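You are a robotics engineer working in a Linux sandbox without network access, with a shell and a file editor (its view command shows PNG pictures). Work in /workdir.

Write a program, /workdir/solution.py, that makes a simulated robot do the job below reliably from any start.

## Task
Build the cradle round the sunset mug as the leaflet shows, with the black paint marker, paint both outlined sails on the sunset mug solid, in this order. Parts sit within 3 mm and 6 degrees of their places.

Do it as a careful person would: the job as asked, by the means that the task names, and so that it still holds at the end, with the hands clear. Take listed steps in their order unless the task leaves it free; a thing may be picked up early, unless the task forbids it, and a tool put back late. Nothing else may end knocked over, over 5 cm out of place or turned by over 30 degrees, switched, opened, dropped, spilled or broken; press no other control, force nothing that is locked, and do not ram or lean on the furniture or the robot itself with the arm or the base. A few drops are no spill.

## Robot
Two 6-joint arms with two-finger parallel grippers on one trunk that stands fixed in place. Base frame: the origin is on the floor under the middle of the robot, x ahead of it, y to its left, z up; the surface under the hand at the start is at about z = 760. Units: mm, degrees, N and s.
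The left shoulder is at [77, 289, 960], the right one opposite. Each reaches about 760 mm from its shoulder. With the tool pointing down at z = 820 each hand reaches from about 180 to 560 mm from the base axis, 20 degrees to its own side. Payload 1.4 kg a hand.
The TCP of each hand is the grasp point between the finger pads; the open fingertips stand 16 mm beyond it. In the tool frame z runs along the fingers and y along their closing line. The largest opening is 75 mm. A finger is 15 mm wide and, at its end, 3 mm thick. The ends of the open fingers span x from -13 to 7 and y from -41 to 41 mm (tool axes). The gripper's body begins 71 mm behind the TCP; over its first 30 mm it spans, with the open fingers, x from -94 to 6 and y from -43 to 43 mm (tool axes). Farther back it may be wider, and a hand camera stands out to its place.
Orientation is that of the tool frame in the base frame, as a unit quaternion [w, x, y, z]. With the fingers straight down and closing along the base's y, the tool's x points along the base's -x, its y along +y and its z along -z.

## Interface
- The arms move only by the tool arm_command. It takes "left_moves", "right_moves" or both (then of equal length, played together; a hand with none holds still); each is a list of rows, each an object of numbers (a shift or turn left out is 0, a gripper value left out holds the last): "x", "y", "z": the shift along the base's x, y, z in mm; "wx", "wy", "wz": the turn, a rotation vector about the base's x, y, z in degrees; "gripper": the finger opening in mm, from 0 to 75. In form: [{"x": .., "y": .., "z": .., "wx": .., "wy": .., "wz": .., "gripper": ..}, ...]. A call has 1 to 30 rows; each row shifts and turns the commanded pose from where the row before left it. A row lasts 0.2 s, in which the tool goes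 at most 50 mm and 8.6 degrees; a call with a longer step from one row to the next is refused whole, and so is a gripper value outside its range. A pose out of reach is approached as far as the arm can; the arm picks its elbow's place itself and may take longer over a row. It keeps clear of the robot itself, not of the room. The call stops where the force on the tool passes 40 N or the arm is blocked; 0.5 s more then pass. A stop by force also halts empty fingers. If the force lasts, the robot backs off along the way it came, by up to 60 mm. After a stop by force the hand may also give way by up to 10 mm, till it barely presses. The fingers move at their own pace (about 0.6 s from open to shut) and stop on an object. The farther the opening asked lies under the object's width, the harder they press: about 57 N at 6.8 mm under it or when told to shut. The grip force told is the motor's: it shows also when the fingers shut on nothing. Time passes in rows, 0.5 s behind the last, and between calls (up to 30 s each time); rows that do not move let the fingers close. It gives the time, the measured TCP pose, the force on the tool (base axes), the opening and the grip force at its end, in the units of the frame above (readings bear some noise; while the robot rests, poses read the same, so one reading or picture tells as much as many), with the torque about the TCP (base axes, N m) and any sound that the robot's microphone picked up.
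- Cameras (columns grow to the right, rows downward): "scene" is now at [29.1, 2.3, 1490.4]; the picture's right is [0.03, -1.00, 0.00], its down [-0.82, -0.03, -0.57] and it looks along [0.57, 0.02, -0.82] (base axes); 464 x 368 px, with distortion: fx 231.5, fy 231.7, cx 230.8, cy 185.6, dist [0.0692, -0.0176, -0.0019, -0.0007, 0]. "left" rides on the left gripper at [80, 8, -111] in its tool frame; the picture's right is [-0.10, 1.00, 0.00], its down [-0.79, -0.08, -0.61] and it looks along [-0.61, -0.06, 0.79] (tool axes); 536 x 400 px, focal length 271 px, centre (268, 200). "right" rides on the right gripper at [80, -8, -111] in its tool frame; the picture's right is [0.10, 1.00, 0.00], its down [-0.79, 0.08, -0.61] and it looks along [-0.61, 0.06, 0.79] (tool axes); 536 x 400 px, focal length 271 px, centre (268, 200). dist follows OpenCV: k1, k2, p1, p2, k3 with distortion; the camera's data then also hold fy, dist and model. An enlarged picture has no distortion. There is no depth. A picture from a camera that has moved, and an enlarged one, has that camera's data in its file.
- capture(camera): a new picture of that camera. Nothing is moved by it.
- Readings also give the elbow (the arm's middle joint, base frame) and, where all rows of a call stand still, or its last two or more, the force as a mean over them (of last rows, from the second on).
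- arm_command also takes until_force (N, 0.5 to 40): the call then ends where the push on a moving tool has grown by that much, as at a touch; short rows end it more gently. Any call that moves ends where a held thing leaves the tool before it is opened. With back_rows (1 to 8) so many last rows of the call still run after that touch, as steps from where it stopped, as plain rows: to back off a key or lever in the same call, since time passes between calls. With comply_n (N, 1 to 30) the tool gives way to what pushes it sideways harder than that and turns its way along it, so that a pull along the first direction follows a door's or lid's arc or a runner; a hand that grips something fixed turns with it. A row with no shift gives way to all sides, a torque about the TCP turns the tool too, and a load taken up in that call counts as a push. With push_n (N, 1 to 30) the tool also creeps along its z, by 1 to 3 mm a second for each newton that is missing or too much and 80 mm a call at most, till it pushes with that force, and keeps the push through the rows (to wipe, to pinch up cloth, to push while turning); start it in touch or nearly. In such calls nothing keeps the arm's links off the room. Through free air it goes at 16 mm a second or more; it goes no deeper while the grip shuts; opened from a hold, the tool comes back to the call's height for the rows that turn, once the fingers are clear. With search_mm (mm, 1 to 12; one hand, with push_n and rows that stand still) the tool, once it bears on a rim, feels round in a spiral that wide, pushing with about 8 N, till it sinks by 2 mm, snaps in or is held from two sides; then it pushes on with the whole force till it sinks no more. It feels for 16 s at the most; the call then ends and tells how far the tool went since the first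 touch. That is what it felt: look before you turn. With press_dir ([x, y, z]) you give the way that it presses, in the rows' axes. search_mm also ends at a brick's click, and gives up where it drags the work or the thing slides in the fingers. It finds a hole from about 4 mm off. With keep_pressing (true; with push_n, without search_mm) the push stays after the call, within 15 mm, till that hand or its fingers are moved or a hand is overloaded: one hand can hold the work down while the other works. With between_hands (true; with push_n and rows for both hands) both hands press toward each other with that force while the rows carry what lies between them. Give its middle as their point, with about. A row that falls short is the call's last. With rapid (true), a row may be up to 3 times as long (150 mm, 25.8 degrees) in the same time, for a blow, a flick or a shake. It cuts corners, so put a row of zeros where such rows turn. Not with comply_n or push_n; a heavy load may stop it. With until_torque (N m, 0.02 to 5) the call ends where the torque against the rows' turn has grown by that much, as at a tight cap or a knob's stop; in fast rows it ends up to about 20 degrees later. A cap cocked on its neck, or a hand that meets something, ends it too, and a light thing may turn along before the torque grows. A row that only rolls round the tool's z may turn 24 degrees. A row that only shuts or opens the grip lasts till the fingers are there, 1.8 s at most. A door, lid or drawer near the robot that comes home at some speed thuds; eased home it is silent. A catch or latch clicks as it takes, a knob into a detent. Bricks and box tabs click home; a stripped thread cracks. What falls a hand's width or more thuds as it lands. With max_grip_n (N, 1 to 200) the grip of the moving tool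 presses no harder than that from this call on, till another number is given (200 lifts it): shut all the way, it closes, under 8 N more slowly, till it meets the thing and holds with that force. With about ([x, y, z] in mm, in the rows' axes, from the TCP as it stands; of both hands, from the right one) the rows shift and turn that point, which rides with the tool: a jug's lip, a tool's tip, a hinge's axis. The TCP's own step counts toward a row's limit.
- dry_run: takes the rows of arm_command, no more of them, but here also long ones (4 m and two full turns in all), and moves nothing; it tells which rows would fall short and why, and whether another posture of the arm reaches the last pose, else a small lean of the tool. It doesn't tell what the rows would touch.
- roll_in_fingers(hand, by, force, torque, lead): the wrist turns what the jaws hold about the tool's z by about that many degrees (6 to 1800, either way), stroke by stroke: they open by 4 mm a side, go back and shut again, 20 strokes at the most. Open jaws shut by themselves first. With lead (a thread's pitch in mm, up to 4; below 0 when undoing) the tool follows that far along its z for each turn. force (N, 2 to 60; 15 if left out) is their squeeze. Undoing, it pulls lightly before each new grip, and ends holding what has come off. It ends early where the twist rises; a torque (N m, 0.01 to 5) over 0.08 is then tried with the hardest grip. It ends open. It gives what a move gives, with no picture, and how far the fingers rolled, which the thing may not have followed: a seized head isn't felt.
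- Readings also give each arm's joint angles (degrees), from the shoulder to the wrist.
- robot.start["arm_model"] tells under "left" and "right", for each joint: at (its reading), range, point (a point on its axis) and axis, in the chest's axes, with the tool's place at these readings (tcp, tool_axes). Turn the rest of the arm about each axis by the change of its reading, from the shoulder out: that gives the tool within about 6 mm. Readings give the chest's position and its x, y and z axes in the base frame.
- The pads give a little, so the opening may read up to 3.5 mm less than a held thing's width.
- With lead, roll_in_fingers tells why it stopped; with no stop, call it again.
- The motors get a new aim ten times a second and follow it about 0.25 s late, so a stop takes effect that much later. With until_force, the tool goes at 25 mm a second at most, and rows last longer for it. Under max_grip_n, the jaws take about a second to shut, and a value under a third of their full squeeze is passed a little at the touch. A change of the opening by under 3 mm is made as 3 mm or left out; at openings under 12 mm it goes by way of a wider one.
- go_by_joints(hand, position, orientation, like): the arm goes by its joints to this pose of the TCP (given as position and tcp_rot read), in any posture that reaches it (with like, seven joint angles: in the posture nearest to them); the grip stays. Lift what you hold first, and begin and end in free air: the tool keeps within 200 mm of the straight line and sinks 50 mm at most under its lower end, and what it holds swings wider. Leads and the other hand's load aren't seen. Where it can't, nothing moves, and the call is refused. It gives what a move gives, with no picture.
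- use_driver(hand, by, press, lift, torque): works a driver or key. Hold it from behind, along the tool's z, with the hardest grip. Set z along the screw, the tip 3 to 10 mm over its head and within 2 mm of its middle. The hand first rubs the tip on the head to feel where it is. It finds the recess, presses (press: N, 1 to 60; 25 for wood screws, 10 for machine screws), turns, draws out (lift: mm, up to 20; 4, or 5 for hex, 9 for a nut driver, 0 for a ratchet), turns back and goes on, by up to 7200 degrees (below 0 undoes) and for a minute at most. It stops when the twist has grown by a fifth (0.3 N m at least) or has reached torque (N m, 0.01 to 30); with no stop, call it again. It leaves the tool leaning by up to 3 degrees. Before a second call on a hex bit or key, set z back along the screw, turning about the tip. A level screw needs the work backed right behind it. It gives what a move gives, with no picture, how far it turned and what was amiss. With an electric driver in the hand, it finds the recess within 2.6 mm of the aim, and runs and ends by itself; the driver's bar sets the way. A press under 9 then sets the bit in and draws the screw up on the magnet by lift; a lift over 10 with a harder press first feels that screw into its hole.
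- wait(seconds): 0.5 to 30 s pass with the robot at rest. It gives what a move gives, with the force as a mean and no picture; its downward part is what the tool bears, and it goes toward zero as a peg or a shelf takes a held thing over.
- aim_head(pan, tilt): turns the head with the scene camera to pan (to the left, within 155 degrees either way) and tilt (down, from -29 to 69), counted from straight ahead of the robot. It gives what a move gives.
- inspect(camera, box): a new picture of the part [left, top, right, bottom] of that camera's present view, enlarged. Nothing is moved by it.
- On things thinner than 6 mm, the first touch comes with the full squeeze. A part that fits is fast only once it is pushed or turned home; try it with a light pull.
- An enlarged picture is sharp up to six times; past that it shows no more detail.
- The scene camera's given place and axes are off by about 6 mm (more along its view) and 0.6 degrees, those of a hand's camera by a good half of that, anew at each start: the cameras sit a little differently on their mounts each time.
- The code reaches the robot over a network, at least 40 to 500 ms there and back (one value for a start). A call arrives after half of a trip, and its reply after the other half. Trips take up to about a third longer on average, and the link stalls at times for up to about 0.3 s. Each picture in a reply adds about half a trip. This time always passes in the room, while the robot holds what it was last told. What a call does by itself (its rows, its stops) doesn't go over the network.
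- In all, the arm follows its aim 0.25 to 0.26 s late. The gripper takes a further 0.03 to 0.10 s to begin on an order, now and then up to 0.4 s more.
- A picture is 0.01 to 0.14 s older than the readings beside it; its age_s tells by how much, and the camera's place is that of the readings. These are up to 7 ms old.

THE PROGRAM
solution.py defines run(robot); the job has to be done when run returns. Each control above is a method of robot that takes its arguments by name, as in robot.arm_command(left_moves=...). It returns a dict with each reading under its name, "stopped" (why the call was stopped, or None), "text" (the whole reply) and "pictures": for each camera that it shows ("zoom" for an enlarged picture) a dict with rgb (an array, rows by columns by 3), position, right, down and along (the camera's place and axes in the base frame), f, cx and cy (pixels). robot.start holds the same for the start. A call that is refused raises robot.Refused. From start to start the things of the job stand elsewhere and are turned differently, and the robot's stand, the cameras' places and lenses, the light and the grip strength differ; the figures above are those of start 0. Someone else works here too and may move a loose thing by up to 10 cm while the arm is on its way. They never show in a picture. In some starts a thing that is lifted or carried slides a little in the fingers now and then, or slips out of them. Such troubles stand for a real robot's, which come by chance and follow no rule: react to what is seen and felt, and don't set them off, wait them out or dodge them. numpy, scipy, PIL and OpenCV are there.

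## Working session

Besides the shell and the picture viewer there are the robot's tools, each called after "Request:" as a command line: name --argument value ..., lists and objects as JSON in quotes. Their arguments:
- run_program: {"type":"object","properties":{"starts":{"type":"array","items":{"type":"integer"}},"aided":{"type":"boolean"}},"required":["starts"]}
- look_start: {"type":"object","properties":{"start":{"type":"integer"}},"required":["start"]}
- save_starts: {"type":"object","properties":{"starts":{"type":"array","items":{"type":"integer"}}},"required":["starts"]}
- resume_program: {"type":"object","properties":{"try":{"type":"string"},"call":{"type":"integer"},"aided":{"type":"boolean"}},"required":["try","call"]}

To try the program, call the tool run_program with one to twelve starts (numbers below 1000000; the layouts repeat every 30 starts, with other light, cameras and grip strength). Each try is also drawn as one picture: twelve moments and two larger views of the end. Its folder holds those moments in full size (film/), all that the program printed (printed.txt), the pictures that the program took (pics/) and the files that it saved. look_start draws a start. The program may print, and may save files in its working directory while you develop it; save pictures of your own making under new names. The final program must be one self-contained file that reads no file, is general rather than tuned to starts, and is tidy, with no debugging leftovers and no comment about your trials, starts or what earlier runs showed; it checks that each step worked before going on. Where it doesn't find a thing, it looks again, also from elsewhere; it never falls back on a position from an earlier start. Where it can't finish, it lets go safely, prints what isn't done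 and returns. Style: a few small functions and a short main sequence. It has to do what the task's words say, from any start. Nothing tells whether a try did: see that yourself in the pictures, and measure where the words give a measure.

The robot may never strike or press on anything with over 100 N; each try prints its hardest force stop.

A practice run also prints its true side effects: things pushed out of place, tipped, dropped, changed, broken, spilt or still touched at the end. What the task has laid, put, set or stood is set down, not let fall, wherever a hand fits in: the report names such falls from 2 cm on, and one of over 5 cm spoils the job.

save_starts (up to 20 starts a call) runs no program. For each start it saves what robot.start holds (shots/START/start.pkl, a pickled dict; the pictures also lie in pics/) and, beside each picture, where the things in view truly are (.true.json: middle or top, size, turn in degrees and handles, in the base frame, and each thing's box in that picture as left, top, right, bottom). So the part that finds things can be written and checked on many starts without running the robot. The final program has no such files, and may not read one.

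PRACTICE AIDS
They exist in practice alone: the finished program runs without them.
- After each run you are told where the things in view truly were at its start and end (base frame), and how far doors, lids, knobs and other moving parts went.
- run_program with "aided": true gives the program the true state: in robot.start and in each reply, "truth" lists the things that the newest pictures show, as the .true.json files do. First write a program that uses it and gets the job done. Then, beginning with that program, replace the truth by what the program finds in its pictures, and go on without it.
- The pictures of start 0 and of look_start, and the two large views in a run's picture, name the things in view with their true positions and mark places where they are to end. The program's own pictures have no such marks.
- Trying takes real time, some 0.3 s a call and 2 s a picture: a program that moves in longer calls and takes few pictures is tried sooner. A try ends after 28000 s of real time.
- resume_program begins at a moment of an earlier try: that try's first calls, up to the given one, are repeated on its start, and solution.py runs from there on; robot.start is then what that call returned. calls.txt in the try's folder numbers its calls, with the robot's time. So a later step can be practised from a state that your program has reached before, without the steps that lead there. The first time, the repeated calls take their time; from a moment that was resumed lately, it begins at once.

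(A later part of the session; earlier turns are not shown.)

```bash
cd /workdir && cat src/s1_geom.py src/s2_shapes.py
```

```text
"""Builds the mug cradle as its leaflet shows, then paints the mug's two sails solid.

Things are found by fitting their shapes to pictures: roughly in the head camera, exactly in the
camera of the hand that works on them. Lengths are in mm, angles in degrees, poses 4 x 4 matrices.
"""
from collections import namedtuple
from itertools import product

import cv2
import numpy as np
from numpy.linalg import inv, norm
from scipy.spatial import ConvexHull
from scipy.spatial.transform import Rotation

TABLE = 760.0
SIDE = {"left": 1, "right": -1}
X, Y, Z = np.eye(3)


class Setback(Exception):
    """A step did not work out; it may after a fresh look."""


# ---------------------------------------------------------------- poses

def shift(*p):
    T = np.eye(4)
    T[:3, 3] = np.ravel(p)
    return T


def turn(axes, *angles):
    """Turns about the moving axes, one after the other."""
    T = np.eye(4)
    for axis, angle in zip(axes, np.radians(angles)):
        i, j = {"x": (1, 2), "y": (2, 0), "z": (0, 1)}[axis]
        c, s = np.cos(angle), np.sin(angle)
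        T[:, [i, j]] = T[:, [i, j]] @ ((c, -s), (s, c))
    return T


def frame(y, z, origin=(0, 0, 0)):
    T = shift(origin)
    T[:3, :3] = np.c_[np.cross(y, z), y, z]
    return T


def spot(T):
    return T[..., :3, 3]


def moved_to(T, p):
    return shift(p - spot(T)) @ T


def apply(T, points):
    return np.asarray(points, float) @ T[:3, :3].T + T[:3, 3]


def unit(v):
    return v / np.maximum(norm(v, axis=-1, keepdims=True), 1e-9)


def gap(A, B):
    """The shift and rotation vector that take pose B to pose A."""
    return np.r_[spot(A) - spot(B), Rotation.from_matrix(A[:3, :3] @ B[:3, :3].T).as_rotvec(degrees=True)]


def nudge(T, step):
    out = shift(spot(T) + step[:3])
    out[:3, :3] = Rotation.from_rotvec(step[3:], degrees=True).as_matrix() @ T[:3, :3]
    return out


def between(A, B, count):
    return [nudge(A, gap(B, A) * k / count) for k in range(1, count + 1)]


def yaws(step):
    return np.array([turn("z", a) for a in np.arange(0, 360, step)])


# ---------------------------------------------------------------- shapes

Solid = namedtuple("Solid", "corners planes paint")


def ring(r, at, n=24):
    a = np.arange(n) * 2 * np.pi / n
    return np.c_[r * np.cos(a), r * np.sin(a), 0 * a] + at


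def rect(w, h, at, r=0):
    corners = np.array([(1, 1, 0), (-1, 1, 0), (-1, -1, 0), (1, -1, 0)]) * (w / 2 - r, h / 2 - r, 0) + at
    return np.vstack([np.roll(ring(r, c, 12), -3 * k, 0)[:4] for k, c in enumerate(corners)]) if r else corners


def block(w, h, z0, z1, x=0, y=0):
    return [rect(w, h, (x, y, z)) for z in (z0, z1)]


def cushion(w, h, z0, z1, r):
    arc = [(r - r * np.cos(a), r * np.sin(a) + .05) for a in np.radians([0, 30, 60, 90])]
    levels = [(z0 + d, k) for d, k in arc] + [(z1 - d, k) for d, k in arc[::-1]]
    return [rect(w - 2 * (r - k), h - 2 * (r - k), (0, 0, z), k) for z, k in levels]


def lathe(profile, n=24):
    return [ring(r, (0, 0, z), n) for r, z in profile]


def solids_of(loft, paint):
    """A loft (a stack of outlines) as convex pieces; paint is one name, or one for each piece."""
    hulls = [ConvexHull(np.vstack(pair)) for pair in zip(loft, loft[1:])]
    if isinstance(paint, str):
        whole = ConvexHull(np.vstack(loft))
        hulls = [whole] if whole.volume < 1.001 * sum(h.volume for h in hulls) else hulls
        paint = [paint] * len(hulls)
    return [Solid(h.points[h.vertices], np.unique(h.equations.round(4), axis=0), p) for h, p in zip(hulls, paint)]


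def edges_of(loft):
    """Rows of: both ends, the normals of the faces to the right and left, and whether the edge is sharp."""
    a = np.array(loft, float)
    b = np.roll(a, -1, 1)
    walls = unit(np.cross(b[1:] - a[:-1], a[1:] - b[:-1]))
    first, last = (unit(np.cross(a[k], b[k]).sum(0)) + 0 * a[:1] for k in (0, -1))
    faces = np.vstack([-first, walls, last])
    rows = np.vstack([np.dstack(e).reshape(-1, 12) for e in
                      ((a, b, faces[:-1], faces[1:]), (a[:-1], a[1:], walls, np.roll(walls, 1, 1)))])
    return np.c_[rows, (rows[:, 6:9] * rows[:, 9:]).sum(1) < .6]


def border(line, normals, *paints):
    """A line on a surface as edges, with the paints to its right."""
    normals = (normals + 0 * line)[1:]
    return np.c_[line[:-1], line[1:], normals, normals, np.ones(len(normals))], paints


def hole(rim, paint):
    return border(np.vstack([rim, rim[0]]), Z, paint)


def along_edges(edges, step):
    """Evenly spaced points on edges, with their directions and their edges' last columns."""
    run = edges[:, 3:6] - edges[:, :3]
    ends = np.cumsum(norm(run, axis=1))
    at = np.arange(step / 2, ends[-1], step)
    i = np.searchsorted(ends, at)
    return np.c_[edges[i, 3:6] - unit(run[i]) * (ends[i] - at)[:, None], unit(run[i]), edges[i, -1]]


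class Shape:
    """Painted lofts, and borders that show on their faces."""

    def __init__(self, lofts, borders=()):
        self.solids = [s for loft, paint in lofts for s in solids_of(loft, paint)]
        self.paints = sorted({s.paint for s in self.solids})
        groups = [(edges_of(loft), np.unique(paint)) for loft, paint in lofts] + list(borders)
        self.edges = np.vstack([np.c_[edges, np.full(len(edges), k)] for k, (edges, _) in enumerate(groups)])
        self.edge_paints = [paints for _, paints in groups]
        self.corners = np.vstack([s.corners for s in self.solids])
        self.low, self.high = self.corners.min(0), self.corners.max(0)
        self.radius = norm(self.corners, axis=1).max()

    def distance(self, points, enough=30):
        """How far the points lie outside, up to enough."""
        out = np.full(len(points), float(enough))
        near = np.flatnonzero(((points > self.low - enough) & (points < self.high + enough)).all(1))
        for part, solid in product(np.array_split(near, 1 + len(near) // 20000), self.solids):
            out[part] = np.minimum(out[part], (points[part] @ solid.planes[:, :3].T + solid.planes[:, 3]).max(1))
        return out

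    def skin(self, step):
        """Points on the edges and faces, about step apart."""
        points = [self.corners, along_edges(self.edges, step / 2)[:, :3]]
        blend = np.array([w for w in product(range(13), repeat=3) if sum(w) == 12]) / 12
        points += [(blend @ s.corners[ConvexHull(s.corners).simplices]).reshape(-1, 3) for s in self.solids]
        points = np.vstack(points)
        return points[np.unique(np.floor(points / step), axis=0, return_index=True)[1]]

    def hides(self, eye, points, margin):
        hidden = np.zeros(len(points), bool)
        for solid in self.solids:
            rate = (points - eye) @ solid.planes[:, :3].T + 1e-9
            at = (margin - solid.planes @ np.r_[eye, 1]) / rate
            hidden |= np.where(rate < 0, at, 0).max(1) < np.where(rate > 0, at, 1).min(1)
        return hidden

    def outline(self, eye, step):
        """Points on the edges that show from eye, each with a face in view to the right of its direction."""
        sight = eye - self.edges[:, :3]
        right, left = ((unit(sight) * self.edges[:, k:k + 3]).sum(1) for k in (6, 9))
        edges = self.edges.copy()
        edges[left > right, :6] = np.roll(edges[left > right, :6], 3, 1)
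        outline = along_edges(edges[(right * left < 0) | (right * edges[:, 12] > 0)], step)
        return outline[~self.hides(eye, outline[:, :3], -.15)]


def pinches(axis, width, points, depths=(5, 9, 12.5), angles=range(0, 360, 10)):
    """Tool poses that close along axis on these points, each with its width and a cost for being shallow."""
    axis = unit(np.array(axis, float))
    ahead = -Z if abs(axis[2]) < .01 else -Y
    return [(frame(sign * axis, ahead, p) @ turn("y", a) @ shift(0, 0, -depth), width, (depth / 12) ** 4)
            for sign, p, depth, a in product((1, -1), points, depths, angles)]


class Kind(Shape):
    """A shape with the ways it rests, the turns that leave it unchanged and the ways to hold it."""

    def __init__(self, name, lofts, borders=(), rests=((0, 0),), twins=yaws(360), grips=(), weight=0.):
        super().__init__(lofts, borders)
        self.name, self.twins, self.weight = name, np.array(twins), weight
        self.rests = [turn("xyz", *angles) for angles in rests]
        self.grips, self.widths, self.grip_costs = (np.array([g[k] for g in grips]) for k in range(3))
        self.points = self.skin(6 + self.radius / 10)


def mug_lofts():
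    foot = [(34 + 7 * np.sin(a), -41 - 7 * np.cos(a)) for a in np.radians([0, 30, 60, 90])]
    handle = [[(50 + (28.5 + 4.3 * c) * np.cos(a), 7 * s, 1 + (32.5 + 4.3 * c) * np.sin(a)) for c, s, _ in ring(1, 0, 12)]
              for a in np.radians(np.linspace(-110, 110, 13))]
    return [(lathe(foot + [(41, -5), (41, 30), (41, 47.3)], 48), ["white"] * 3 + ["blue", "sunset", "red"]),
            ([section[::-1] for section in handle], "blue")]


def handle_pinches():
    return [grip for a in np.radians([4, -10, -25, -45])
            for grip in pinches((32.5 * np.cos(a), 0, 28.5 * np.sin(a)), 9,
                                [(50 + 28.5 * np.cos(a), 0, 1 + 32.5 * np.sin(a))], [11], range(-55, 56, 5))]


def vee_lofts():
    def slab(low, high):
        return [[(x, -8, low(z)), (x, 8, low(z)), (x, 8, high(z)), (x, -8, high(z))] for x, z in ((-33, 22), (0, 0), (33, 22))]
    return [(slab(lambda z: -22, lambda z: z - 2.2), "brown"), (slab(lambda z: z - 2.2, lambda z: z), "amber")]


BASE = Kind("cradle base", [(block(146, 170, 4, 22), "amber")],
            [hole(rim + 22 * Z, "amber") for rim in
             (rect(17.6, 67.6, (-29, 7, 0)), rect(17.6, 67.6, (31, 7, 0)), rect(51.6, 25.6, (-12, -63, 0)),
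              ring(7.8, (-56.8, 7, 0)), ring(7.8, (56.8, 7, 0)), ring(7.8, (-31, 64, 0)))],
            grips=pinches(Y, 9.2, [(-12, -80.4, 17)], [12], range(-40, 41, 10)) + pinches(X, 42.4, [(1, 3, 17)], [12], (-20, 0, 20)))
BOARD = Kind("ware board", [(block(350, 100, 0, 10), "pale"), (block(116, 30, 9, 20, 104), "amber"),
                            (block(30, 60, 9, 20, -153), "amber")], [hole(rect(15.6, 37.6, (-153, 0, 20)), "amber")])
MUG = Kind("sunset mug", mug_lofts(), rests=[(90, 0, -26), (-90, 0, 26)],
           grips=handle_pinches(), weight=3.3)
PEG = Kind("stop peg", [(lathe([(6, -32), (7, -31), (7, 31), (6, 32)]), "red")], rests=[(0, 0), (90, 0)],
           twins=[turn("x", flip) @ T for flip in (0, 180) for T in yaws(15)],
           grips=pinches(Y, 14, [(0, 0, 23)]))
VEE = Kind("vee block", vee_lofts(), rests=[(0, 0), (90, 0), (0, 90), (180, 0)], twins=yaws(180),
           grips=pinches(X, 66, [(0, 0, 9)]) + pinches(Y, 16, [(0, 0, -6), (21, 0, 4)]))
REST = Kind("hand rest", [(block(24, 50, -33, 33), "brown")], [hole(rect(15.6, 37.6, (0, 0, 33)), "brown")],
            rests=[(0, 0), (90, 0), (0, 90), (180, 0)], twins=yaws(180), weight=.5,
            grips=[g for axis, width in ((X, 24), (Y, 50)) for g in pinches(axis, width, [(0, 0, 21), (0, 0, -15)])])
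PAD = Kind("cork pad", [(cushion(26, 54, -1, 11, 3), "amber"), (block(14, 36, -11, 0), "amber")],
           rests=[(0, 0), (0, 49), (0, 90), (180, 0)], twins=yaws(180),
           grips=pinches(Y, 54, [(0, 0, 5)]) + pinches(X, 26, [(0, 0, 5)]) + pinches(Z, 22, [(0, 0, 0)]))
MARKER = Kind("black paint marker",
              [(lathe([(5, -62), (6, -61), (6, 30.3)], 16), "black"),
               (lathe([(4.6, 29), (4.6, 41.5), (3.8, 41.8), (3.8, 47), (2.6, 47.3), (2.1, 57.4)], 16), "white"),
               (lathe([(1.5, 56.4), (1.5, 59), (1, 61.2), (.4, 62)], 16), "black")],
              rests=[(0, 90)], twins=yaws(180), grips=pinches(Y, 12, [(0, 0, 8)], [11], range(0, 360, 5)))

FINGER = [rect(x1 - x0, thick, ((x0 + x1) / 2, thick / 2, z)) for z, x0, x1, thick in
          ((-71, -94, 8, 22), (-50, -94, 8, 22), (-34, -53, 7.5, 16), (-12, -32, 7, 7.5), (16, -6, 6.5, 2.8))]
WRIST = Shape([(loft, "black") for loft in (block(104, 96, -110, -62, -44), block(60, 60, -240, -110, -44),
                                            block(90, 30, -135, -119, 30), block(40, 46, -143, -103, 88))])
PLATE = Shape([(block(380, 900, 785, 878), "black")])


def fingers(opening, levels=FINGER):
    right = [level + (0, opening / 2, 0) for level in levels]
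    return Shape([(right, "black"), ([level[::-1] * (1, -1, 1) for level in right], "black")])


class Thing:
    """A shape somewhere; seat is the leaflet's step in which it was seen to sit."""

    def __init__(self, kind, pose, lost=False):
        self.kind, self.pose, self.lost, self.seat = kind, pose, lost, None

    @property
    def corners(self):
        return apply(self.pose, self.kind.corners)
```

```bash
cd /workdir && cat src/s3_vision.py
```

```text
# ---------------------------------------------------------------- pictures

# Each paint's range of hue, of saturation and of brightness, all from the logarithms of the colours.
PAINTS = {"pale": ((52, 85), (.09, .29), (-1, 9)), "amber": ((51.5, 68), (.3, .75), (-9, 9)),
          "brown": ((28, 51.5), (.17, .68), (-9, -.15)), "red": ((-5, 28), (.55, 9), (-9, 9)),
          "sunset": ((28, 88), (.55, 9), (-9, 9)), "blue": ((180, 230), (.4, 9), (-9, 9)),
          "black": ((-999, 999), (-9, .22), (-9, -.65)), "white": ((-999, 999), (-9, .1), (-.65, 9))}


def band(values, low, high, soft):
    return np.clip(np.minimum(values - low, high - values) / soft + .5, 0, 1)


def table_colour(rgb):
    pixels = rgb.reshape(-1, 3)[::7].astype(np.float32)
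    grey = pixels[pixels.min(1) >= min(.8, (pixels.min(1) / (pixels.max(1) + 1)).max()) * pixels.max(1)]
    return np.median(grey[grey[:, 1] >= .7 * np.percentile(grey[:, 1], 85)], 0) + 1


class View:
    """A picture, scaled so that the table is about 1, with its pinhole camera."""

    def __init__(self, image, pose, f, centre):
        self.image, self.pose, self.f, self.centre = image.astype(np.float32), pose, f, np.array(centre)
        self.eye, self.masks = spot(pose), {}
        self.light = cv2.GaussianBlur(self.image ** 2.2, (0, 0), .7)
        r, g, b = cv2.split(np.log(cv2.GaussianBlur(self.image, (0, 0), .8) + .04))
        self.tones = (np.degrees(np.arctan2(g - b, r - g)) + 60) % 360 - 60, np.hypot(r - g, g - b), r

    def paint(self, *names):
        """How surely each pixel shows one of these paints."""
        if names not in self.masks:
            masks = [[band(t, *limits, soft) for t, limits, soft in zip(self.tones, PAINTS[n], (5, .06, .2))] for n in names]
            self.masks[names] = np.prod(masks, 1).sum(0).clip(0, 1).astype(np.float32)
        return self.masks[names]

    def project(self, points):
        q = (points - self.eye) @ self.pose[:3, :3]
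        return q[..., :2] / np.maximum(q[..., 2:], 5) * self.f + self.centre

    def ray(self, uv):
        flat = (np.asarray(uv) - self.centre) / self.f
        return flat @ self.pose[:3, :2].T + self.pose[:3, 2]

    def on_level(self, uv, z):
        ray = self.ray(uv)
        return self.eye + ray * (z - self.eye[2]) / ray[..., 2:]

    def inside(self, uv, margin=3):
        return ((uv > margin) & (uv < np.array(self.image.shape[1::-1]) - 1 - margin)).all(-1)

    def toward(self, point, pixel, size):
        """This picture as a small camera at the same place would see it, aimed at point."""
        ahead = unit(point - self.eye)
        pose = frame(unit(np.cross(ahead, self.pose[:3, 0])), ahead, self.eye)
        f, centre = norm(point - self.eye) / pixel, (size - 1) / 2
        rays = (np.dstack(np.meshgrid(range(size), range(size))) - centre) / f @ pose[:3, :2].T + ahead
        smooth = cv2.GaussianBlur(self.image, (0, 0), .3 * self.f / f + .1)
        return View(sample(smooth, self.project(self.eye + 100 * rays)), pose, f, (centre, centre))

    def cover(self, things, paint=None, grow=1):
        """The pixels where the things show, or their parts of one paint."""
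        mask = np.zeros(self.image.shape[:2], np.uint8)
        for thing in things:
            for solid in thing.kind.solids:
                if paint is None or solid.paint in (paint, "any"):
                    fill(mask, self.project(apply(thing.pose, solid.corners)), 1)
        return cv2.dilate(mask, disc(grow))


def picture_view(picture, pose=None, like=None):
    """A robot's picture as a View; like is a picture of the same camera that shows its colour cast."""
    if pose is None:
        ahead = unit(np.array(picture["along"]))
        pose = frame(unit(np.cross(ahead, picture["right"])), ahead, picture["position"])
    white = table_colour((like or picture)["rgb"])
    rgb = picture["rgb"] * (white[1] / white)
    return View(rgb / max(table_colour(rgb)[1], np.percentile(rgb[..., 0], 70)), pose, picture["f"], (picture["cx"], picture["cy"]))


def enlarge(robot, camera, lens, points, margin):
    """A new picture of the part of a camera's view that holds these points, given in its own frame."""
    size = np.array(lens["rgb"].shape[1::-1])
    low, high = ((points[:, :2] + m) / points[:, 2:].clip(20) * lens["f"] + (lens["cx"], lens["cy"]) for m in (-margin, margin))
    low, high = low.min(0).clip(0, size - 40), high.max(0).clip(40, size)
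    if (high - low > .9 * size[0]).any():
        return robot.capture(camera=camera)["pictures"][camera]
    return robot.inspect(camera=camera, box=np.r_[low, high].astype(int).tolist())["pictures"]["zoom"]


def sample(image, uv):
    uv = uv.astype(np.float32)
    return cv2.remap(image, uv[..., 0], uv[..., 1], cv2.INTER_LINEAR, borderMode=cv2.BORDER_REPLICATE)


def disc(radius):
    return cv2.getStructuringElement(cv2.MORPH_ELLIPSE, (2 * radius + 1, 2 * radius + 1))


def fill(mask, uv, value):
    cv2.fillConvexPoly(mask, cv2.convexHull((uv.clip(-9000, 9000) * 8).astype(np.int32)), value, shift=3)


def shown_outline(shape, T, eye, step, others):
    outline = shape.outline(apply(inv(T), eye), step)
    for other in others:
        back, margin = inv(other.pose), -1 if other.kind in (BASE, BOARD) else 1
        outline = outline[~other.kind.hides(apply(back, eye), apply(back @ T, outline[:, :3]), margin)]
    return outline


def edges_across(view, uv, normal, reach, paints, groups):
    """Offsets and strengths of the picture's edges along each normal that have the right paint behind them."""
    steps = np.arange(-reach - 3, reach + 4.)
    line = uv[:, None] + normal[:, None] * steps[:, None]
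    light = sum(sample(view.light, line + side * normal[:, None, ::-1] * (1, -1)) for side in (-1.5, 0, 1.5)) / 3
    slope = norm(light[:, 3:-1] - light[:, 1:-3], axis=2)
    a, b, c = slope[:, :-2], slope[:, 1:-1], slope[:, 2:]
    offset = steps[3:-3] + np.clip(.5 * (a - c) / np.minimum(a - 2 * b + c, -1e-6), -.5, .5)
    tone = light ** .3
    strength = np.clip(norm(tone[:, 4:-2] - tone[:, 2:-4], axis=2) * 12 - .25, 0, 1)
    paint = sum(sample(view.paint(*paints[int(k)]), line) * (groups == k)[:, None] for k in np.unique(groups))
    return offset, strength * ((b >= a) & (b > c)) * (paint[:, :-6] * (1 - .4 * paint[:, 6:]) + .05)


def fit(shape, T, view, slack, doubt, others=(), axes=np.eye(4)):
    """Moves a shape onto the picture's edges from up to slack away; doubt is the spread of T along axes.

    Returns the pose, and for each point of the outline whether an edge lies there."""
    start, both = T, np.kron(np.eye(2), axes[:3, :3])
    prior = both @ np.diag(1 / np.square(doubt)) @ both.T
    pixel = norm(spot(T) - view.eye) / view.f
    for reach in np.geomspace(max(slack / pixel, 3), 3, 4).round():
        outline = shown_outline(shape, T, view.eye, 4 * pixel, others)
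        points, runs, groups = np.hsplit(outline[view.inside(view.project(apply(T, outline[:, :3])))], (3, 6))
        if len(points) < 12:
            return start, np.zeros(1, bool)
        uv = view.project(apply(T, points))
        normal = unit(view.project(apply(T, points + .1 * runs)) - uv)[:, ::-1] * (1, -1)
        offset, strength = edges_across(view, uv, normal, reach, shape.edge_paints, groups[:, 0])
        for spread in reach * np.array([.6, .45, .3, .25]):
            seen = apply(T, points)
            q = apply(inv(view.pose), seen)
            miss = offset - ((view.project(seen) - uv) * normal).sum(1)[:, None]
            vote = strength * np.exp(-.5 * (miss / spread) ** 2)
            votes = vote.sum(1)
            J = np.c_[normal, -(normal * q[:, :2]).sum(1) / q[:, 2]] * (view.f / q[:, 2:]) @ view.pose[:3, :3].T
            J = np.c_[J, np.radians(np.cross(seen - spot(T), J))]
            JW = J.T * votes / (votes + .15) / spread ** 2 * min(1, 80 / len(points))
            T = nudge(T, np.linalg.solve(JW @ J + prior, JW @ ((vote * miss).sum(1) / (votes + 1e-9)) - prior @ gap(T, start)))
    return T, votes > .1


def match_paints(kind, turns, view, near, slack, others):
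    """For each turn of a kind: how well its paints fit the picture within slack of near, and on which ray."""
    pixel, size = kind.radius / 22, 58
    play = int(slack / pixel) + 1
    small = view.toward(near, pixel, size + 2 * play)
    masks = {p: (small.paint(p), small.cover(others, p).astype(np.float32)) for p in kind.paints}
    own = np.dstack([mask * (1 - .5 * taken) for mask, taken in masks.values()])
    stray = sum(mask * (1 - taken) for p, (mask, taken) in masks.items() if p != "white")
    scores, rays = [], []
    for T in turns:
        T, labels = moved_to(T, near), np.zeros((size, size), np.uint8)
        placed = [(apply(T, s.corners), kind.paints.index(s.paint) + 1) for s in kind.solids]
        for corners, label in sorted(placed, key=lambda s: -norm(s[0].mean(0) - view.eye)):
            fill(labels, small.project(corners) - play, label)
        body = (labels > 0).astype(np.float32)
        layers = (labels[..., None] == 1 + np.arange(len(kind.paints))).astype(np.float32)
        around = cv2.matchTemplate(stray, cv2.dilate(body, disc(4)) - body, cv2.TM_CCORR)
        _, score, _, at = cv2.minMaxLoc(cv2.matchTemplate(own, layers, cv2.TM_CCORR) / (body.sum() + around))
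        scores.append(score)
        rays.append(small.ray(small.centre + at - play))
    return np.array(scores), unit(np.array(rays))


def best_distinct(turns, scores, count):
    """Indices of the best scoring turns, no two of them alike."""
    scores, chosen = scores.copy(), []
    while len(chosen) < count and scores.max() > 0:
        chosen.append(scores.argmax())
        scores[(turns[:, :3, :3] * turns[chosen[-1], :3, :3]).sum((1, 2)) > 2.8] = 0
    return chosen
```

```bash
cd /workdir && cat src/s4_arm.py src/s5_bench.py
```

```text
# ---------------------------------------------------------------- arms

LINKS = [((0, 0, 0), "z", 0), ((20, 0, 0), "y", 0), ((0, 0, 264), "y", -90), ((245, 0, 60), "y", 0),
         ((74, 0, 0), "z", 0), ((0, 0, 0), "x", 0)]
JOINT_LOW, JOINT_HIGH = np.array([(-110, -80, 30, -82, -68, -113), (110, 110, 168, 84, 68, 113)])
GIVE = np.degrees(1 / np.array([80e3, 80e3, 80e3, 10e3, 10e3, 10e3]))  # degrees per N mm
BACKLASH = np.array([.17, 0, 0, 0, 0, 0])
RUN_UP = np.array([.9, .7, .7, .7, 1.5, 1.5])
FINGER_POINTS, WRIST_POINTS = Shape([(FINGER, "black")]).skin(11), WRIST.skin(24)
Leg = namedtuple("Leg", "joints pace push", defaults=(25, np.zeros(3)))


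def hand_points(opening):
    finger = FINGER_POINTS + (0, opening / 2, 0)
    return np.vstack([finger, finger * (1, -1, 1), WRIST_POINTS])


def pointing(point, bearing, tilt=0, roll=0):
    """The tool at point, turned from straight down by tilt toward bearing."""
    return shift(point) @ turn("zyzy", bearing, -tilt, roll, 180)


def rows_between(A, B, **extra):
    step = gap(B, A)
    count = int(max(norm(step[:3]) / 49, norm(step[3:]) / 8.5)) + 1
    return [dict(zip(("x", "y", "z", "wx", "wy", "wz"), (step / count).tolist()), **extra)] * count


def kalman(doubt, H, noise, surprise):
    """The change of a state that a surprising measurement calls for; shrinks its covariance in place."""
    gain = doubt @ H.T @ inv(H @ doubt @ H.T + np.diag(np.square(noise)))
    doubt -= gain @ H @ doubt
    return gain @ surprise


def solve_joints(T, mount):
    x, y, z = (T[..., :3, k] for k in range(3))
    wrist = spot(T) - 166.3 * z - 44 * x - mount
    out = unit(wrist * (1, 1, 0))
    across = np.cross(Z, out)
    pitch = np.arctan2(-z[..., 2], (z * out).sum(-1))
    r, h = (wrist * out).sum(-1) - 20 - 74 * np.cos(pitch), wrist[..., 2] + 74 * np.sin(pitch)
    upper, lower, span = 264, np.hypot(245, 60), np.hypot(r, h)
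    bend = np.arccos(np.clip((span ** 2 - upper ** 2 - lower ** 2) / (2 * upper * lower), -1, 1))
    shoulder = np.arctan2(r, h) - np.arctan2(lower * np.sin(bend), upper + lower * np.cos(bend))
    elbow = bend + np.arctan2(60, 245)
    return np.degrees(np.stack([np.arctan2(out[..., 1], out[..., 0]), shoulder, elbow, pitch - shoulder - elbow + np.pi / 2,
                                np.arcsin((z * across).sum(-1).clip(-1, 1)),
                                np.arctan2((x * across).sum(-1), (y * across).sum(-1))], -1))


class Arm:
    """One soft arm. It learns how far its shoulder and joints are from their readings (offset, zero)."""

    def __init__(self, robot, side):
        self.robot, self.side = robot, side
        self.shoulder = np.array([60, 300 * SIDE[side], 960])
        self.offset = self.calibrated_offset = np.zeros(3)
        self.zero, self.held = np.zeros(6), None
        self.doubt = np.diag(np.square([8, 8, 4, .5, .6, .8, 2.5, 2.5, 2.5]))
        self.note(robot.start)
        self.friction, self.lean = np.array([.37, .55, .5, .35, .4, .4]), np.zeros(6)
        self.aim, self.drift = self.reading, np.zeros(6)
        self.unsure = np.diag(np.square([5, 5, 5, .6, .6, .6, .1, .2, .2, .15, .15, .15]))
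        self.lens = robot.start["pictures"][side]
        self.camera = inv(self.reading) @ picture_view(self.lens).pose
        tips, _ = fit(fingers(self.opening + .5, FINGER[3:]), np.eye(4), picture_view(self.lens, self.camera), 6, (3, 3, 3, .1, .1, .1))
        self.camera = inv(tips) @ self.camera

    def note(self, reply):
        self.reading = shift(reply[self.side + "_position"])
        self.reading[:3, :3] = Rotation.from_quat(np.roll(reply[self.side + "_tcp_rot"], -1)).as_matrix()
        self.opening = reply[self.side + "_gripper_width"]

    @property
    def pose(self):
        return self.pose_at(solve_joints(self.reading, self.shoulder) - BACKLASH * self.lean)

    def bearing(self, point):
        return np.degrees(np.arctan2(*(point - self.shoulder)[1::-1]))

    def joints(self, poses):
        return solve_joints(poses, self.shoulder + self.offset) - self.zero

    def chain(self, joints):
        """The reading at these joint angles, and each joint's place and axis."""
        T, places, axes = shift(self.shoulder), [], []
        for (link, axis, zero), angle in zip(LINKS, joints):
            T = T @ shift(link) @ turn(axis, angle + zero)
            places.append(spot(T))
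            axes.append(T[:3, "xyz".index(axis)])
        return T @ shift(166.3, 0, -44) @ turn("y", 90), np.array(places), np.array(axes)

    def pose_at(self, joints):
        return shift(self.offset) @ self.chain(joints + self.zero)[0]

    def jacobian(self, joints, point):
        _, places, axes = self.chain(joints)
        return np.c_[np.radians(np.cross(axes, point - places)), axes].T

    def calibrate(self, seen, known):
        """Updates offset and zero so that what the hand's camera has seen lies where it is known to be."""
        riding = inv(self.pose) @ seen
        H = np.c_[np.eye(6, 3), self.jacobian(self.joints(self.pose), spot(seen))]
        self.doubt += np.diag(np.square([1.5] * 3 + [.03] * 3 + [.1] * 3))
        self.zero = self.zero + kalman(self.doubt, H, [.1] * 3 + [.25] * 3, gap(known, seen))[3:]
        self.offset = self.calibrated_offset = self.offset + spot(known) - spot(self.pose @ riding)

    def strain(self, poses):
        """How awkward the poses are; infinite out of reach."""
        q = self.joints(poses)
        spare = np.minimum(q - JOINT_LOW, JOINT_HIGH - q)
        return np.where(spare.min(-1) > 0, np.exp(-spare.clip(0) / 8).sum(-1) + 3 * (1 + poses[..., 2, 2]), np.inf)

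    def steps(self, a, b, pace):
        apart = gap(self.chain(a)[0], self.chain(b)[0])
        return int(max(norm(apart[:3]), 6 * norm(apart[3:]), 6 * abs(a - b).max()) / pace) + 2

    def send(self, rows):
        for k in range(0, len(rows), 30):
            reply = self.robot.arm_command(**{self.side + "_moves": rows[k:k + 30]})
            self.note(reply)
            if reply["stopped"]:
                self.aim, self.drift = self.reading, np.zeros(6)
                raise Setback(f"the {self.side} arm stopped: {reply['stopped']}")

    def command_for(self, joints, push, laden):
        """The pose to ask for so that the arm gets to these joints against friction, its load and a push."""
        T, places, axes = self.chain(joints)
        torque = np.cross(spot(T) - places, push)
        if self.held and laden:
            torque += np.cross(spot(T @ self.held.pose) - places, self.held.kind.weight * Z)
        return nudge(self.chain(joints + self.lean * self.friction + GIVE * (torque * axes).sum(1))[0], self.drift)

    def follow(self, *legs, laden=True, **gripper):
        at, push, rows = self.joints(self.pose), np.zeros(3), []
        for leg in legs:
            start, more = at, []
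            for share in np.sin(np.linspace(0, np.pi / 2, self.steps(start, leg.joints, leg.pace) + 1)[1:]) ** 2:
                last, at = at, start + share * (leg.joints - start)
                self.lean = np.clip(self.lean + (at - last) / .1, -1, 1)
                aim = self.command_for(at, push + min(1, 3 * share) * (leg.push - push), laden)
                more += rows_between(self.aim, aim, **gripper)
                self.aim = aim
            if len(rows) + len(more) > 30:
                self.send(rows)
                rows = []
            rows, push = rows + more, leg.push
        self.send(rows)

    def learn(self, wanted):
        """Updates drift and friction from where a move through free air came to rest."""
        H = np.c_[inv(self.jacobian(wanted, spot(self.reading))), np.diag(self.lean)]
        self.unsure += np.diag(np.square([.4, .4, .4, .04, .04, .04] + [.03] * 6))
        change = kalman(self.unsure, H, [.08, .15, .2, .2, .15, .2], (wanted - self.joints(self.pose)).clip(-2, 2))
        self.drift, self.friction = self.drift + change[:6], (self.friction + change[6:]).clip(0, 1.5)

    def go(self, *poses, pace=8, **gripper):
        self.follow(*(Leg(self.joints(T), pace) for T in poses), **gripper)

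    def run_up(self, hover, goal):
        """Legs to goal by way of hover on which no joint turns back, so that friction acts alike each time."""
        a, b = self.joints(hover), self.joints(goal)
        return [Leg(a - RUN_UP * np.where(b - a < -.25, -1, 1) * np.where(abs(b - a) < .25, (1, 1, 1, 1, -1, 1), 1), 8), Leg(a, 6), Leg(b, 3)]

    def grip(self, opening):
        self.send([{"gripper": float(opening)}, {"x": 0}])

    def hiders(self):
        """What the hand itself puts into its camera's view."""
        return [Thing(fingers(self.opening), self.pose)]

    def look(self, points, margin):
        """A picture of these points with a margin round them, enlarged as far as that allows."""
        camera = self.pose @ self.camera
        picture = enlarge(self.robot, self.side, self.lens, apply(inv(camera), points), margin)
        return picture_view(picture, camera, self.lens)


# ---------------------------------------------------------------- the table and what is on it

FLAT = (9, 9, .3, .3, .3, 9)


def table_map(views):
    """Joins enlarged pictures into one that looks straight down, with 1 mm pixels on the table."""
    eye = views[0].eye
    y, x = np.meshgrid(np.arange(600, -600, -1.), np.arange(840, 195, -1.))
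    total, weight = np.zeros(x.shape + (3,)) + 1e-3, np.zeros(x.shape + (1,)) + 1e-3
    for view in views:
        uv = view.project(np.dstack([x, y, 0 * x + TABLE]))
        share = np.minimum(uv, np.array(view.image.shape[1::-1]) - 1 - uv).min(2, keepdims=True).clip(0, 30)
        total, weight = total + share * sample(view.image, uv), weight + share
    return View(total / weight, frame(-X, -Z, eye), eye[2] - TABLE, (600 - eye[1], 840 - eye[0]))


class Bench:
    """Where things are, as the head camera sees them."""

    def __init__(self, robot):
        self.robot, self.view, self.clutter, self.decoys = robot, None, [], []
        self.things = [Thing(kind, shift(500, 0, TABLE), lost=True)
                       for kind in (BASE, BOARD, MUG, PEG, PEG, PEG, VEE, VEE, REST, PAD, MARKER)]

    def the(self, kind):
        return next(t for t in self.things if t.kind is kind)

    def but(self, *left_out):
        return [t for t in self.things if not t.lost and t not in left_out]

    def obstacles(self, *left_out):
        return self.but(*left_out) + self.clutter + [Thing(PLATE, np.eye(4))]

    def survey(self):
        """Pictures the whole table anew and finds everything in it."""
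        lens = self.robot.capture(camera="scene")["pictures"]["scene"]
        back = inv(picture_view(lens).pose)
        tiles = [apply(back, rect(325, 400, (x, y, TABLE))) for x in (355, 680) for y in (-400, 0, 400)]
        self.take_stock(table_map([picture_view(enlarge(self.robot, "scene", lens, tile, 20)) for tile in tiles]))

    def take_stock(self, view):
        self.view = view
        for thing in self.but():
            self.recheck(thing)
        for thing in self.things:
            if thing.lost:
                self.search(thing)
        if not self.clutter and len(self.but()) == len(self.things):
            self.find_clutter()

    def put(self, thing, pose):
        """Notes a new pose; what sits in the base goes with it."""
        for rider in self.things if thing.kind is BASE else ():
            if rider.seat:
                rider.pose = pose @ inv(thing.pose) @ rider.pose
        thing.pose, thing.lost = pose, False

    def recheck(self, thing):
        pose, hits = fit(thing.kind, thing.pose, self.view, 5, FLAT, self.but(thing))
        if len(hits) > 25 and hits.mean() < (.3 if thing.seat else .55):
            thing.lost, thing.seat = True, None
            if thing.kind is BASE:
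                self.search(thing)
        elif not thing.seat:
            self.put(thing, pose)

    def rested(self, kind, T, ray):
        """The pose on this ray of the head camera at which the shape just touches what is under it."""
        slabs = [t for t in self.but() if t.kind in (BASE, BOARD) and kind.radius < 70]
        for height in range(24):
            level = TABLE + height - apply(T, kind.corners)[:, 2].min() + T[2, 3]
            T = moved_to(T, self.view.eye + ray * (level - self.view.eye[2]) / ray[2])
            inside = [(apply(inv(s.pose) @ T, kind.points), s.kind.solids[0].corners.max(0)) for s in slabs]
            if not any((abs(p) < top - (3, 3, .4)).all(1).any() for p, top in inside):
                break
        return T

    def unlikely(self, thing, place):
        """Counts against places far from where a thing was, and those where a hand did not find it."""
        return norm(place - spot(thing.pose)) / 1500 + sum(.15 for t, p in self.decoys if t is thing and norm(p - place) < 30)

    def likely_places(self, thing, others):
        """The middles of the patches that have about this thing's paints and size."""
        view, kind = self.view, thing.kind
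        mask = sum(view.paint(p) * (1 - .6 * view.cover(others, p, 3)) for p in kind.paints if p != "white")
        mask = cv2.resize(mask, None, fx=.25, fy=.25, interpolation=cv2.INTER_AREA)
        size = np.median(kind.high - kind.low) / 10 + 1
        blobs = cv2.GaussianBlur(mask, (0, 0), size) - .7 * cv2.GaussianBlur(mask, (0, 0), 2 * size)
        v, u = np.nonzero((blobs == cv2.dilate(blobs, disc(int(size) + 1))) & (blobs > .04))
        places = view.on_level(np.c_[u, v] * 4 + 1.5, TABLE + 20)
        return places[np.argsort([self.unlikely(thing, p) for p in places] - blobs[v, u])[:6]]

    def search(self, thing):
        """Looks for a lost thing in all the ways it can rest."""
        kind, others, best = thing.kind, self.but(thing) + self.clutter, (.4, None)
        turns = np.array([yaw @ rest for rest in kind.rests for yaw in yaws(15 if kind.radius < 50 else 5)])
        for place in self.likely_places(thing, others):
            scores, rays = match_paints(kind, turns, self.view, place, .6 * kind.radius, others)
            for k in best_distinct(turns, scores - .35, 5):
                score = scores[k] - self.unlikely(thing, place)
                if score + .5 > best[0]:
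                    T, hits = fit(kind, self.rested(kind, turns[k], rays[k]), self.view, 3 + kind.radius / 12, FLAT, self.but(thing))
                    best = max(best, (score + .5 * hits.mean(), T), key=lambda b: b[0])
        if best[1] is not None:
            self.put(thing, best[1])

    def find_clutter(self):
        """Everything else on the table, as upright prisms."""
        view = self.view
        shade = cv2.GaussianBlur((view.tones[2] * 100 + 200).clip(0, 200).astype(np.uint8), (0, 0), .8)
        mask = (cv2.Canny(shade, 14, 30, L2gradient=True) > 0) | (view.paint("white") < .5)
        mask = cv2.morphologyEx(mask * (1 - view.cover(self.things, grow=10)), cv2.MORPH_CLOSE, disc(11))
        ground = view.on_level(np.dstack(np.meshgrid(*map(range, mask.shape[::-1]))), TABLE)
        shadows = view.cover(self.things, grow=22)
        for height in (14, 58):
            foot = cv2.morphologyEx(mask & sample(mask, view.project(ground + .8 * height * Z)), cv2.MORPH_OPEN, disc(height // 4 + 1))
            for contour in cv2.findContours(foot, cv2.RETR_EXTERNAL, cv2.CHAIN_APPROX_SIMPLE)[0]:
                rim = cv2.approxPolyDP(cv2.convexHull(contour), 1, True)[:, 0]
                if len(rim) > 2 and not shadows[tuple(rim.mean(0).astype(int)[::-1])]:
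                    rim = view.on_level(rim, TABLE)
                    self.clutter.append(Thing(Shape([([rim, rim + height * Z], "any")]), np.eye(4)))
```

```bash
cd /workdir && cat src/s6_plan.py src/s9_main.py dev/mk.py
```

```text
# ---------------------------------------------------------------- planning

Step = namedtuple("Step", "kind host place depth away")
LEAFLET = [Step(VEE, BASE, shift(31, 7, 35) @ turn("z", 90), 9, (0, 0, 0)),
           Step(VEE, BASE, shift(-29, 7, 35) @ turn("z", 90), 9, (0, 0, 0)),
           Step(PEG, BASE, shift(-31, 64, 45), 9, (0, 10, 0)),
           Step(MUG, BASE, frame(Z, X, (0, 7, 84)), 0, (0, 0, 25)),
           Step(PEG, BASE, shift(56.8, 7, 45), 9, (25, 0, 0)),
           Step(PEG, BASE, shift(-56.8, 7, 45), 9, (-25, 0, 0)),
           Step(REST, BASE, shift(-12, -63, 46) @ turn("z", 90), 9, (0, -15, 0)),
           Step(PAD, REST, shift(0, 0, 34), 10, (0, -15, 0))]
Plan = namedtuple("Plan", "cost arm thing tool width put final")
HOVER, SET_DOWN_COST = 14, 3
MARKER_PLACE, SPARE_PLACES = (330, -510), [(310, 0), (330, 300)]
WORK_REACH = 330


def room(poses, points, obstacles, enough=30):
    """For each pose, how far each of its points is from the nearest obstacle."""
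    placed = (points @ poses[:, :3, :3].transpose(0, 2, 1) + spot(poses)[:, None]).reshape(-1, 3)
    free = np.full(len(placed), float(enough))
    low, high = placed.min(0) - enough, placed.max(0) + enough
    for other in obstacles:
        if (other.corners.max(0) > low).all() and (other.corners.min(0) < high).all():
            free = np.minimum(free, other.kind.distance(apply(inv(other.pose), placed), enough))
    return free.reshape(len(poses), -1)


def heights(poses, points):
    return poses[:, 2, :3] @ points.T + poses[:, 2, 3:] - TABLE


def tool_costs(arm, poses, openings, obstacles, thin=1):
    """Strain plus a cost for being cramped; infinite where the hand would hit something."""
    costs, openings = arm.strain(poses).ravel(), np.broadcast_to(openings, poses.shape[:-2]).ravel()
    flat = poses.reshape(-1, 4, 4)
    for opening in np.unique(openings):
        points = hand_points(min(opening, 75))
        play = np.minimum(.03 * norm(points - (0, 0, 16), axis=1), 6)
        index = np.flatnonzero((costs < 4) & (openings == opening))
        for part in np.array_split(index, 1 + len(index) // 1500):
            free = (heights(flat[part], points) - play + np.where(points[:, 2] > 0, 8, 2)).min(1)
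            free[heights(flat[part], np.array([(-5.5, 0, 16), (6.5, 0, 16)])).min(1) < -2.5] = -1
            if (free > 0).any():
                around = (room(flat[part[free > 0]], points[::thin], obstacles, 20) - play[::thin]).min(1)
                free[free > 0] = np.minimum(free[free > 0] + 3, around)
            costs[part] += np.where(free > 0, 2.5 * np.exp(-free.clip(0) / 3), np.inf)
    return np.where(arm.strain(flat) < 4, costs, np.inf).reshape(poses.shape[:-2])


def grip_costs(arms, kind, poses, obstacles, way_out, thin=1):
    """For each pose of a kind, the cost of each hold: of each grip with the first arm, then with the next."""
    tools = poses[:, None] @ kind.grips
    return np.hstack([tool_costs(arm, tools, kind.widths + 12, obstacles, thin) + kind.grip_costs / 2 +
                      arm.strain(shift(way_out) @ tools) / 9 for arm in arms])


def seat_costs(arms, bench, thing, step):
    """The cost of seating a thing with each hold, and the pose it would then get. Only the last arm seats."""
    places = bench.the(step.host).pose @ step.place @ thing.kind.twins
    way_out = bench.the(BASE).pose[:3, :3] @ step.away + (step.depth + HOVER + 10) * Z
    costs = grip_costs(arms, thing.kind, places, bench.obstacles(thing), way_out)
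    costs[:, :-len(thing.kind.grips)] = np.inf
    return 2 * costs.min(0), places[costs.argmin(0)]


def free_spot(bench, thing, liked):
    """A clear place on the table near the liked one."""
    spots = np.array([shift(x, y, TABLE + 5) for x in range(270, 520, 20) for y in range(-540, 460, 20)])
    free = room(spots, np.zeros((1, 3)), bench.obstacles(thing), 70 + thing.kind.radius)[:, 0]
    return spot(spots[np.argmax(free - .3 * norm(spot(spots)[:, :2] - liked, axis=1))]) - 5 * Z


def resting_poses(bench, thing, rests):
    """Poses in which a thing can be set down."""
    kind = thing.kind
    places = [free_spot(bench, thing, liked) for liked in ([MARKER_PLACE] if kind is MARKER else SPARE_PLACES)]
    return np.array([shift(place - apply(rest, kind.corners)[:, 2].min() * Z) @ yaw @ rest
                     for place, rest, yaw in product(places, rests, yaws(120 if kind is PEG else 30))])


def plan_move(arms, bench, thing, final_costs, places, first=None, by_table=True, direct=True):
    """The first pick and put of the cheapest way to get a thing into a hold with a finite final cost."""
    kind = thing.kind
    picks = grip_costs(arms, kind, thing.pose @ kind.twins, bench.obstacles(thing), 35 * Z)
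    picks += np.repeat([0 if first in (None, arm) else SET_DOWN_COST for arm in arms], len(kind.grips))
    onward, final = final_costs, np.full(len(final_costs), direct)
    if by_table and not (direct and (picks + final_costs).min() < SET_DOWN_COST + final_costs.min() + 1):
        rests = resting_poses(bench, thing, kind.rests)[:, None] @ kind.twins
        costs = np.array([grip_costs(arms, kind, poses, bench.obstacles(thing), 35 * Z, 4) for poses in rests])
        holds, twins = costs.min(1), costs.argmin(1)
        for _ in range(4):
            by_rest = holds + SET_DOWN_COST + (holds + onward).min(1, keepdims=True)
            onward = np.minimum(final_costs, by_rest.min(0))
        final &= final_costs <= onward
        onward = np.where(final, final_costs, by_rest.min(0))
        rest = by_rest.argmin(0)
        places = np.where(final[:, None, None], places, rests[rest, twins[rest, range(len(rest))]])
    twin, hold = np.unravel_index((picks + onward).argmin(), picks.shape)
    hand, grip = divmod(hold, len(kind.grips))
    return Plan(picks[twin, hold] + onward[hold], arms[hand], thing, kind.twins[twin] @ kind.grips[grip],
                kind.widths[grip], places[hold] @ inv(kind.twins[twin]), final[hold])


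def raised(arm, joints, height):
    """Joint angles that put the tool higher: straight up where the arm can, else by its shoulder."""
    higher = shift(height * Z) @ arm.pose_at(joints)
    if np.isfinite(arm.strain(higher)):
        return arm.joints(higher)
    return joints - (0, np.degrees(height / norm(spot(higher) - arm.shoulder)), 0, 0, 0, 0)


def spare_room(arm, route, points, obstacles):
    """By how much a route keeps more than a safe distance; near its ends it need not beat them."""
    poses = np.array([arm.pose_at(q) for a, b in zip(route, route[1:]) for q in np.linspace(a, b, arm.steps(a, b, 14))])
    free = np.minimum(room(poses, points, obstacles, 20), heights(poses, points)).min(1)
    wanted = [free[end] - 1 + .12 * norm(spot(poses) - spot(poses[end]), axis=1) - 2 for end in (0, -1)]
    return (free - np.minimum(14, np.minimum(*wanted))).min()


def travel(arm, bench, goal, **gripper):
    """Goes to a pose on the lowest route that is clear of everything."""
    start, end = arm.joints(arm.pose), arm.joints(goal)
    points = hand_points(max(arm.opening, gripper.get("gripper", 0)))
    if arm.held:
        points = np.vstack([points, apply(arm.held.pose, arm.held.kind.points)])
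    best = (-6, None)
    for up, down in sorted(product((0, 25, 55, 90, 130, 170), repeat=2), key=lambda lifts: sum(lifts) + max(lifts)):
        route = [start] + [raised(arm, q, lift) for q, lift in ((start, up), (end, down)) if lift] + [end]
        best = max(best, (spare_room(arm, route, points, bench.obstacles()), route), key=lambda b: b[0])
        if best[0] > 0:
            break
    if best[1] is None:
        raise Setback(f"no clear way for the {arm.side} hand")
    arm.follow(*(Leg(q, 18 if arm.held else 28) for q in best[1][1:]), **gripper)
    arm.learn(end)


def work_place(arm, bearing):
    """A pose of the base in which the arm reaches all seats: the mug will lie across its reach."""
    return shift(*arm.shoulder[:2], TABLE) @ turn("z", bearing) @ shift(WORK_REACH * X) @ turn("z", 90)


def drag_route(arm, bench, tool, turning):
    """Poses through which the base slides to a clear work place."""
    base, obstacles = bench.the(BASE), bench.obstacles(bench.the(BASE))
    points = np.vstack([BASE.points, apply(tool, hand_points(10)[::4])])
    bearings = np.arange(-20, 21, 2)
    ends = np.array([work_place(arm, b) for b in bearings])
    end = ends[np.argmax(room(ends, points, obstacles, 60).min(1) - abs(bearings))]
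    end, best = end if turning else moved_to(base.pose, spot(end) + 30 * X), (0, None)
    for aside in range(-60, 61, 15):
        via = shift(aside * Y) @ between(base.pose, end, 2)[0]
        poses = np.array(between(base.pose, via, 14) + between(via, end, 14))
        if np.isfinite(arm.strain(poses @ tool)).all():
            free = room(poses, points, obstacles, 45).min(1)
            best = max(best, (free.min() + free.mean() / 3 - abs(aside) / 20, [via, end]), key=lambda b: b[0])
    if best[1] is None:
        raise Setback("no clear way for the cradle base")
    return best[1]


# ---------------------------------------------------------------- the job

def clear_hands(arms, bench):
    """Sets down whatever a hand still holds and takes both out of the head camera's view."""
    for arm in arms:
        if arm.held:
            arm.follow(Leg(raised(arm, arm.joints(arm.pose), 25), 6))
            if arm.opening < 3:
                arm.held = None
            else:
                put_aside(arm, bench)
        if abs(spot(arm.pose)[1]) < 520 or spot(arm.pose)[2] < 960:
            park(arm, bench)


def persist(arms, bench, stages, moves):
    """Looks at the table and makes a move in the first stage that is not done, till all are."""
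    trouble = "it took too many moves"
    for _ in range(moves):
        try:
            clear_hands(arms, bench)
            bench.survey()
            if all(stage(arms, bench) for stage in stages):
                return
        except Setback as setback:
            trouble = setback
            print("Trying again:", setback)
    raise Setback(trouble)


def calibrate(arms, bench):
    for arm in arms:
        if not arm.zero.any():
            examine(arm, bench, in_sight(bench, BASE)[0])
            park(arm, bench)
    return True


def ready_marker(arms, bench):
    """Lays the marker out of the base's way, turned so that it can be taken nib first later."""
    if norm(spot(in_sight(bench, MARKER)[0].pose)[:2] - MARKER_PLACE) < 80:
        return True
    take_marker(arms[1], bench, False)


def run(robot):
    arms, bench = [Arm(robot, side) for side in SIDE], Bench(robot)
    robot.aim_head(pan=0, tilt=60)
    persist(arms, bench, (calibrate, ready_marker, fetch_base, add_part), 40)
#!/usr/bin/env python3
# mk.py [key=value ...] [snap=path] [exp=file] | final
import sys,glob,base64
s=''.join(open(f).read() for f in sorted(glob.glob('/workdir/src/s*.py')))
if 'final' not in sys.argv:
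    o=dict(a.split('=') for a in sys.argv[1:]);d={k:eval(v) for k,v in o.items() if k not in('snap','exp')}
    if 'snap' in o: d['state']=base64.b64encode(open(o['snap'],'rb').read()).decode()
    s=s.replace('#D ','')+open('/workdir/dev/hook.py').read()+(open(o['exp']).read() if 'exp' in o else '')+f'\nDEV = {d!r}\n'
else: s=''.join(l for l in s.splitlines(True) if '#D ' not in l)
open('/workdir/solution.py','w').write(s);compile(s,'s','exec')
```

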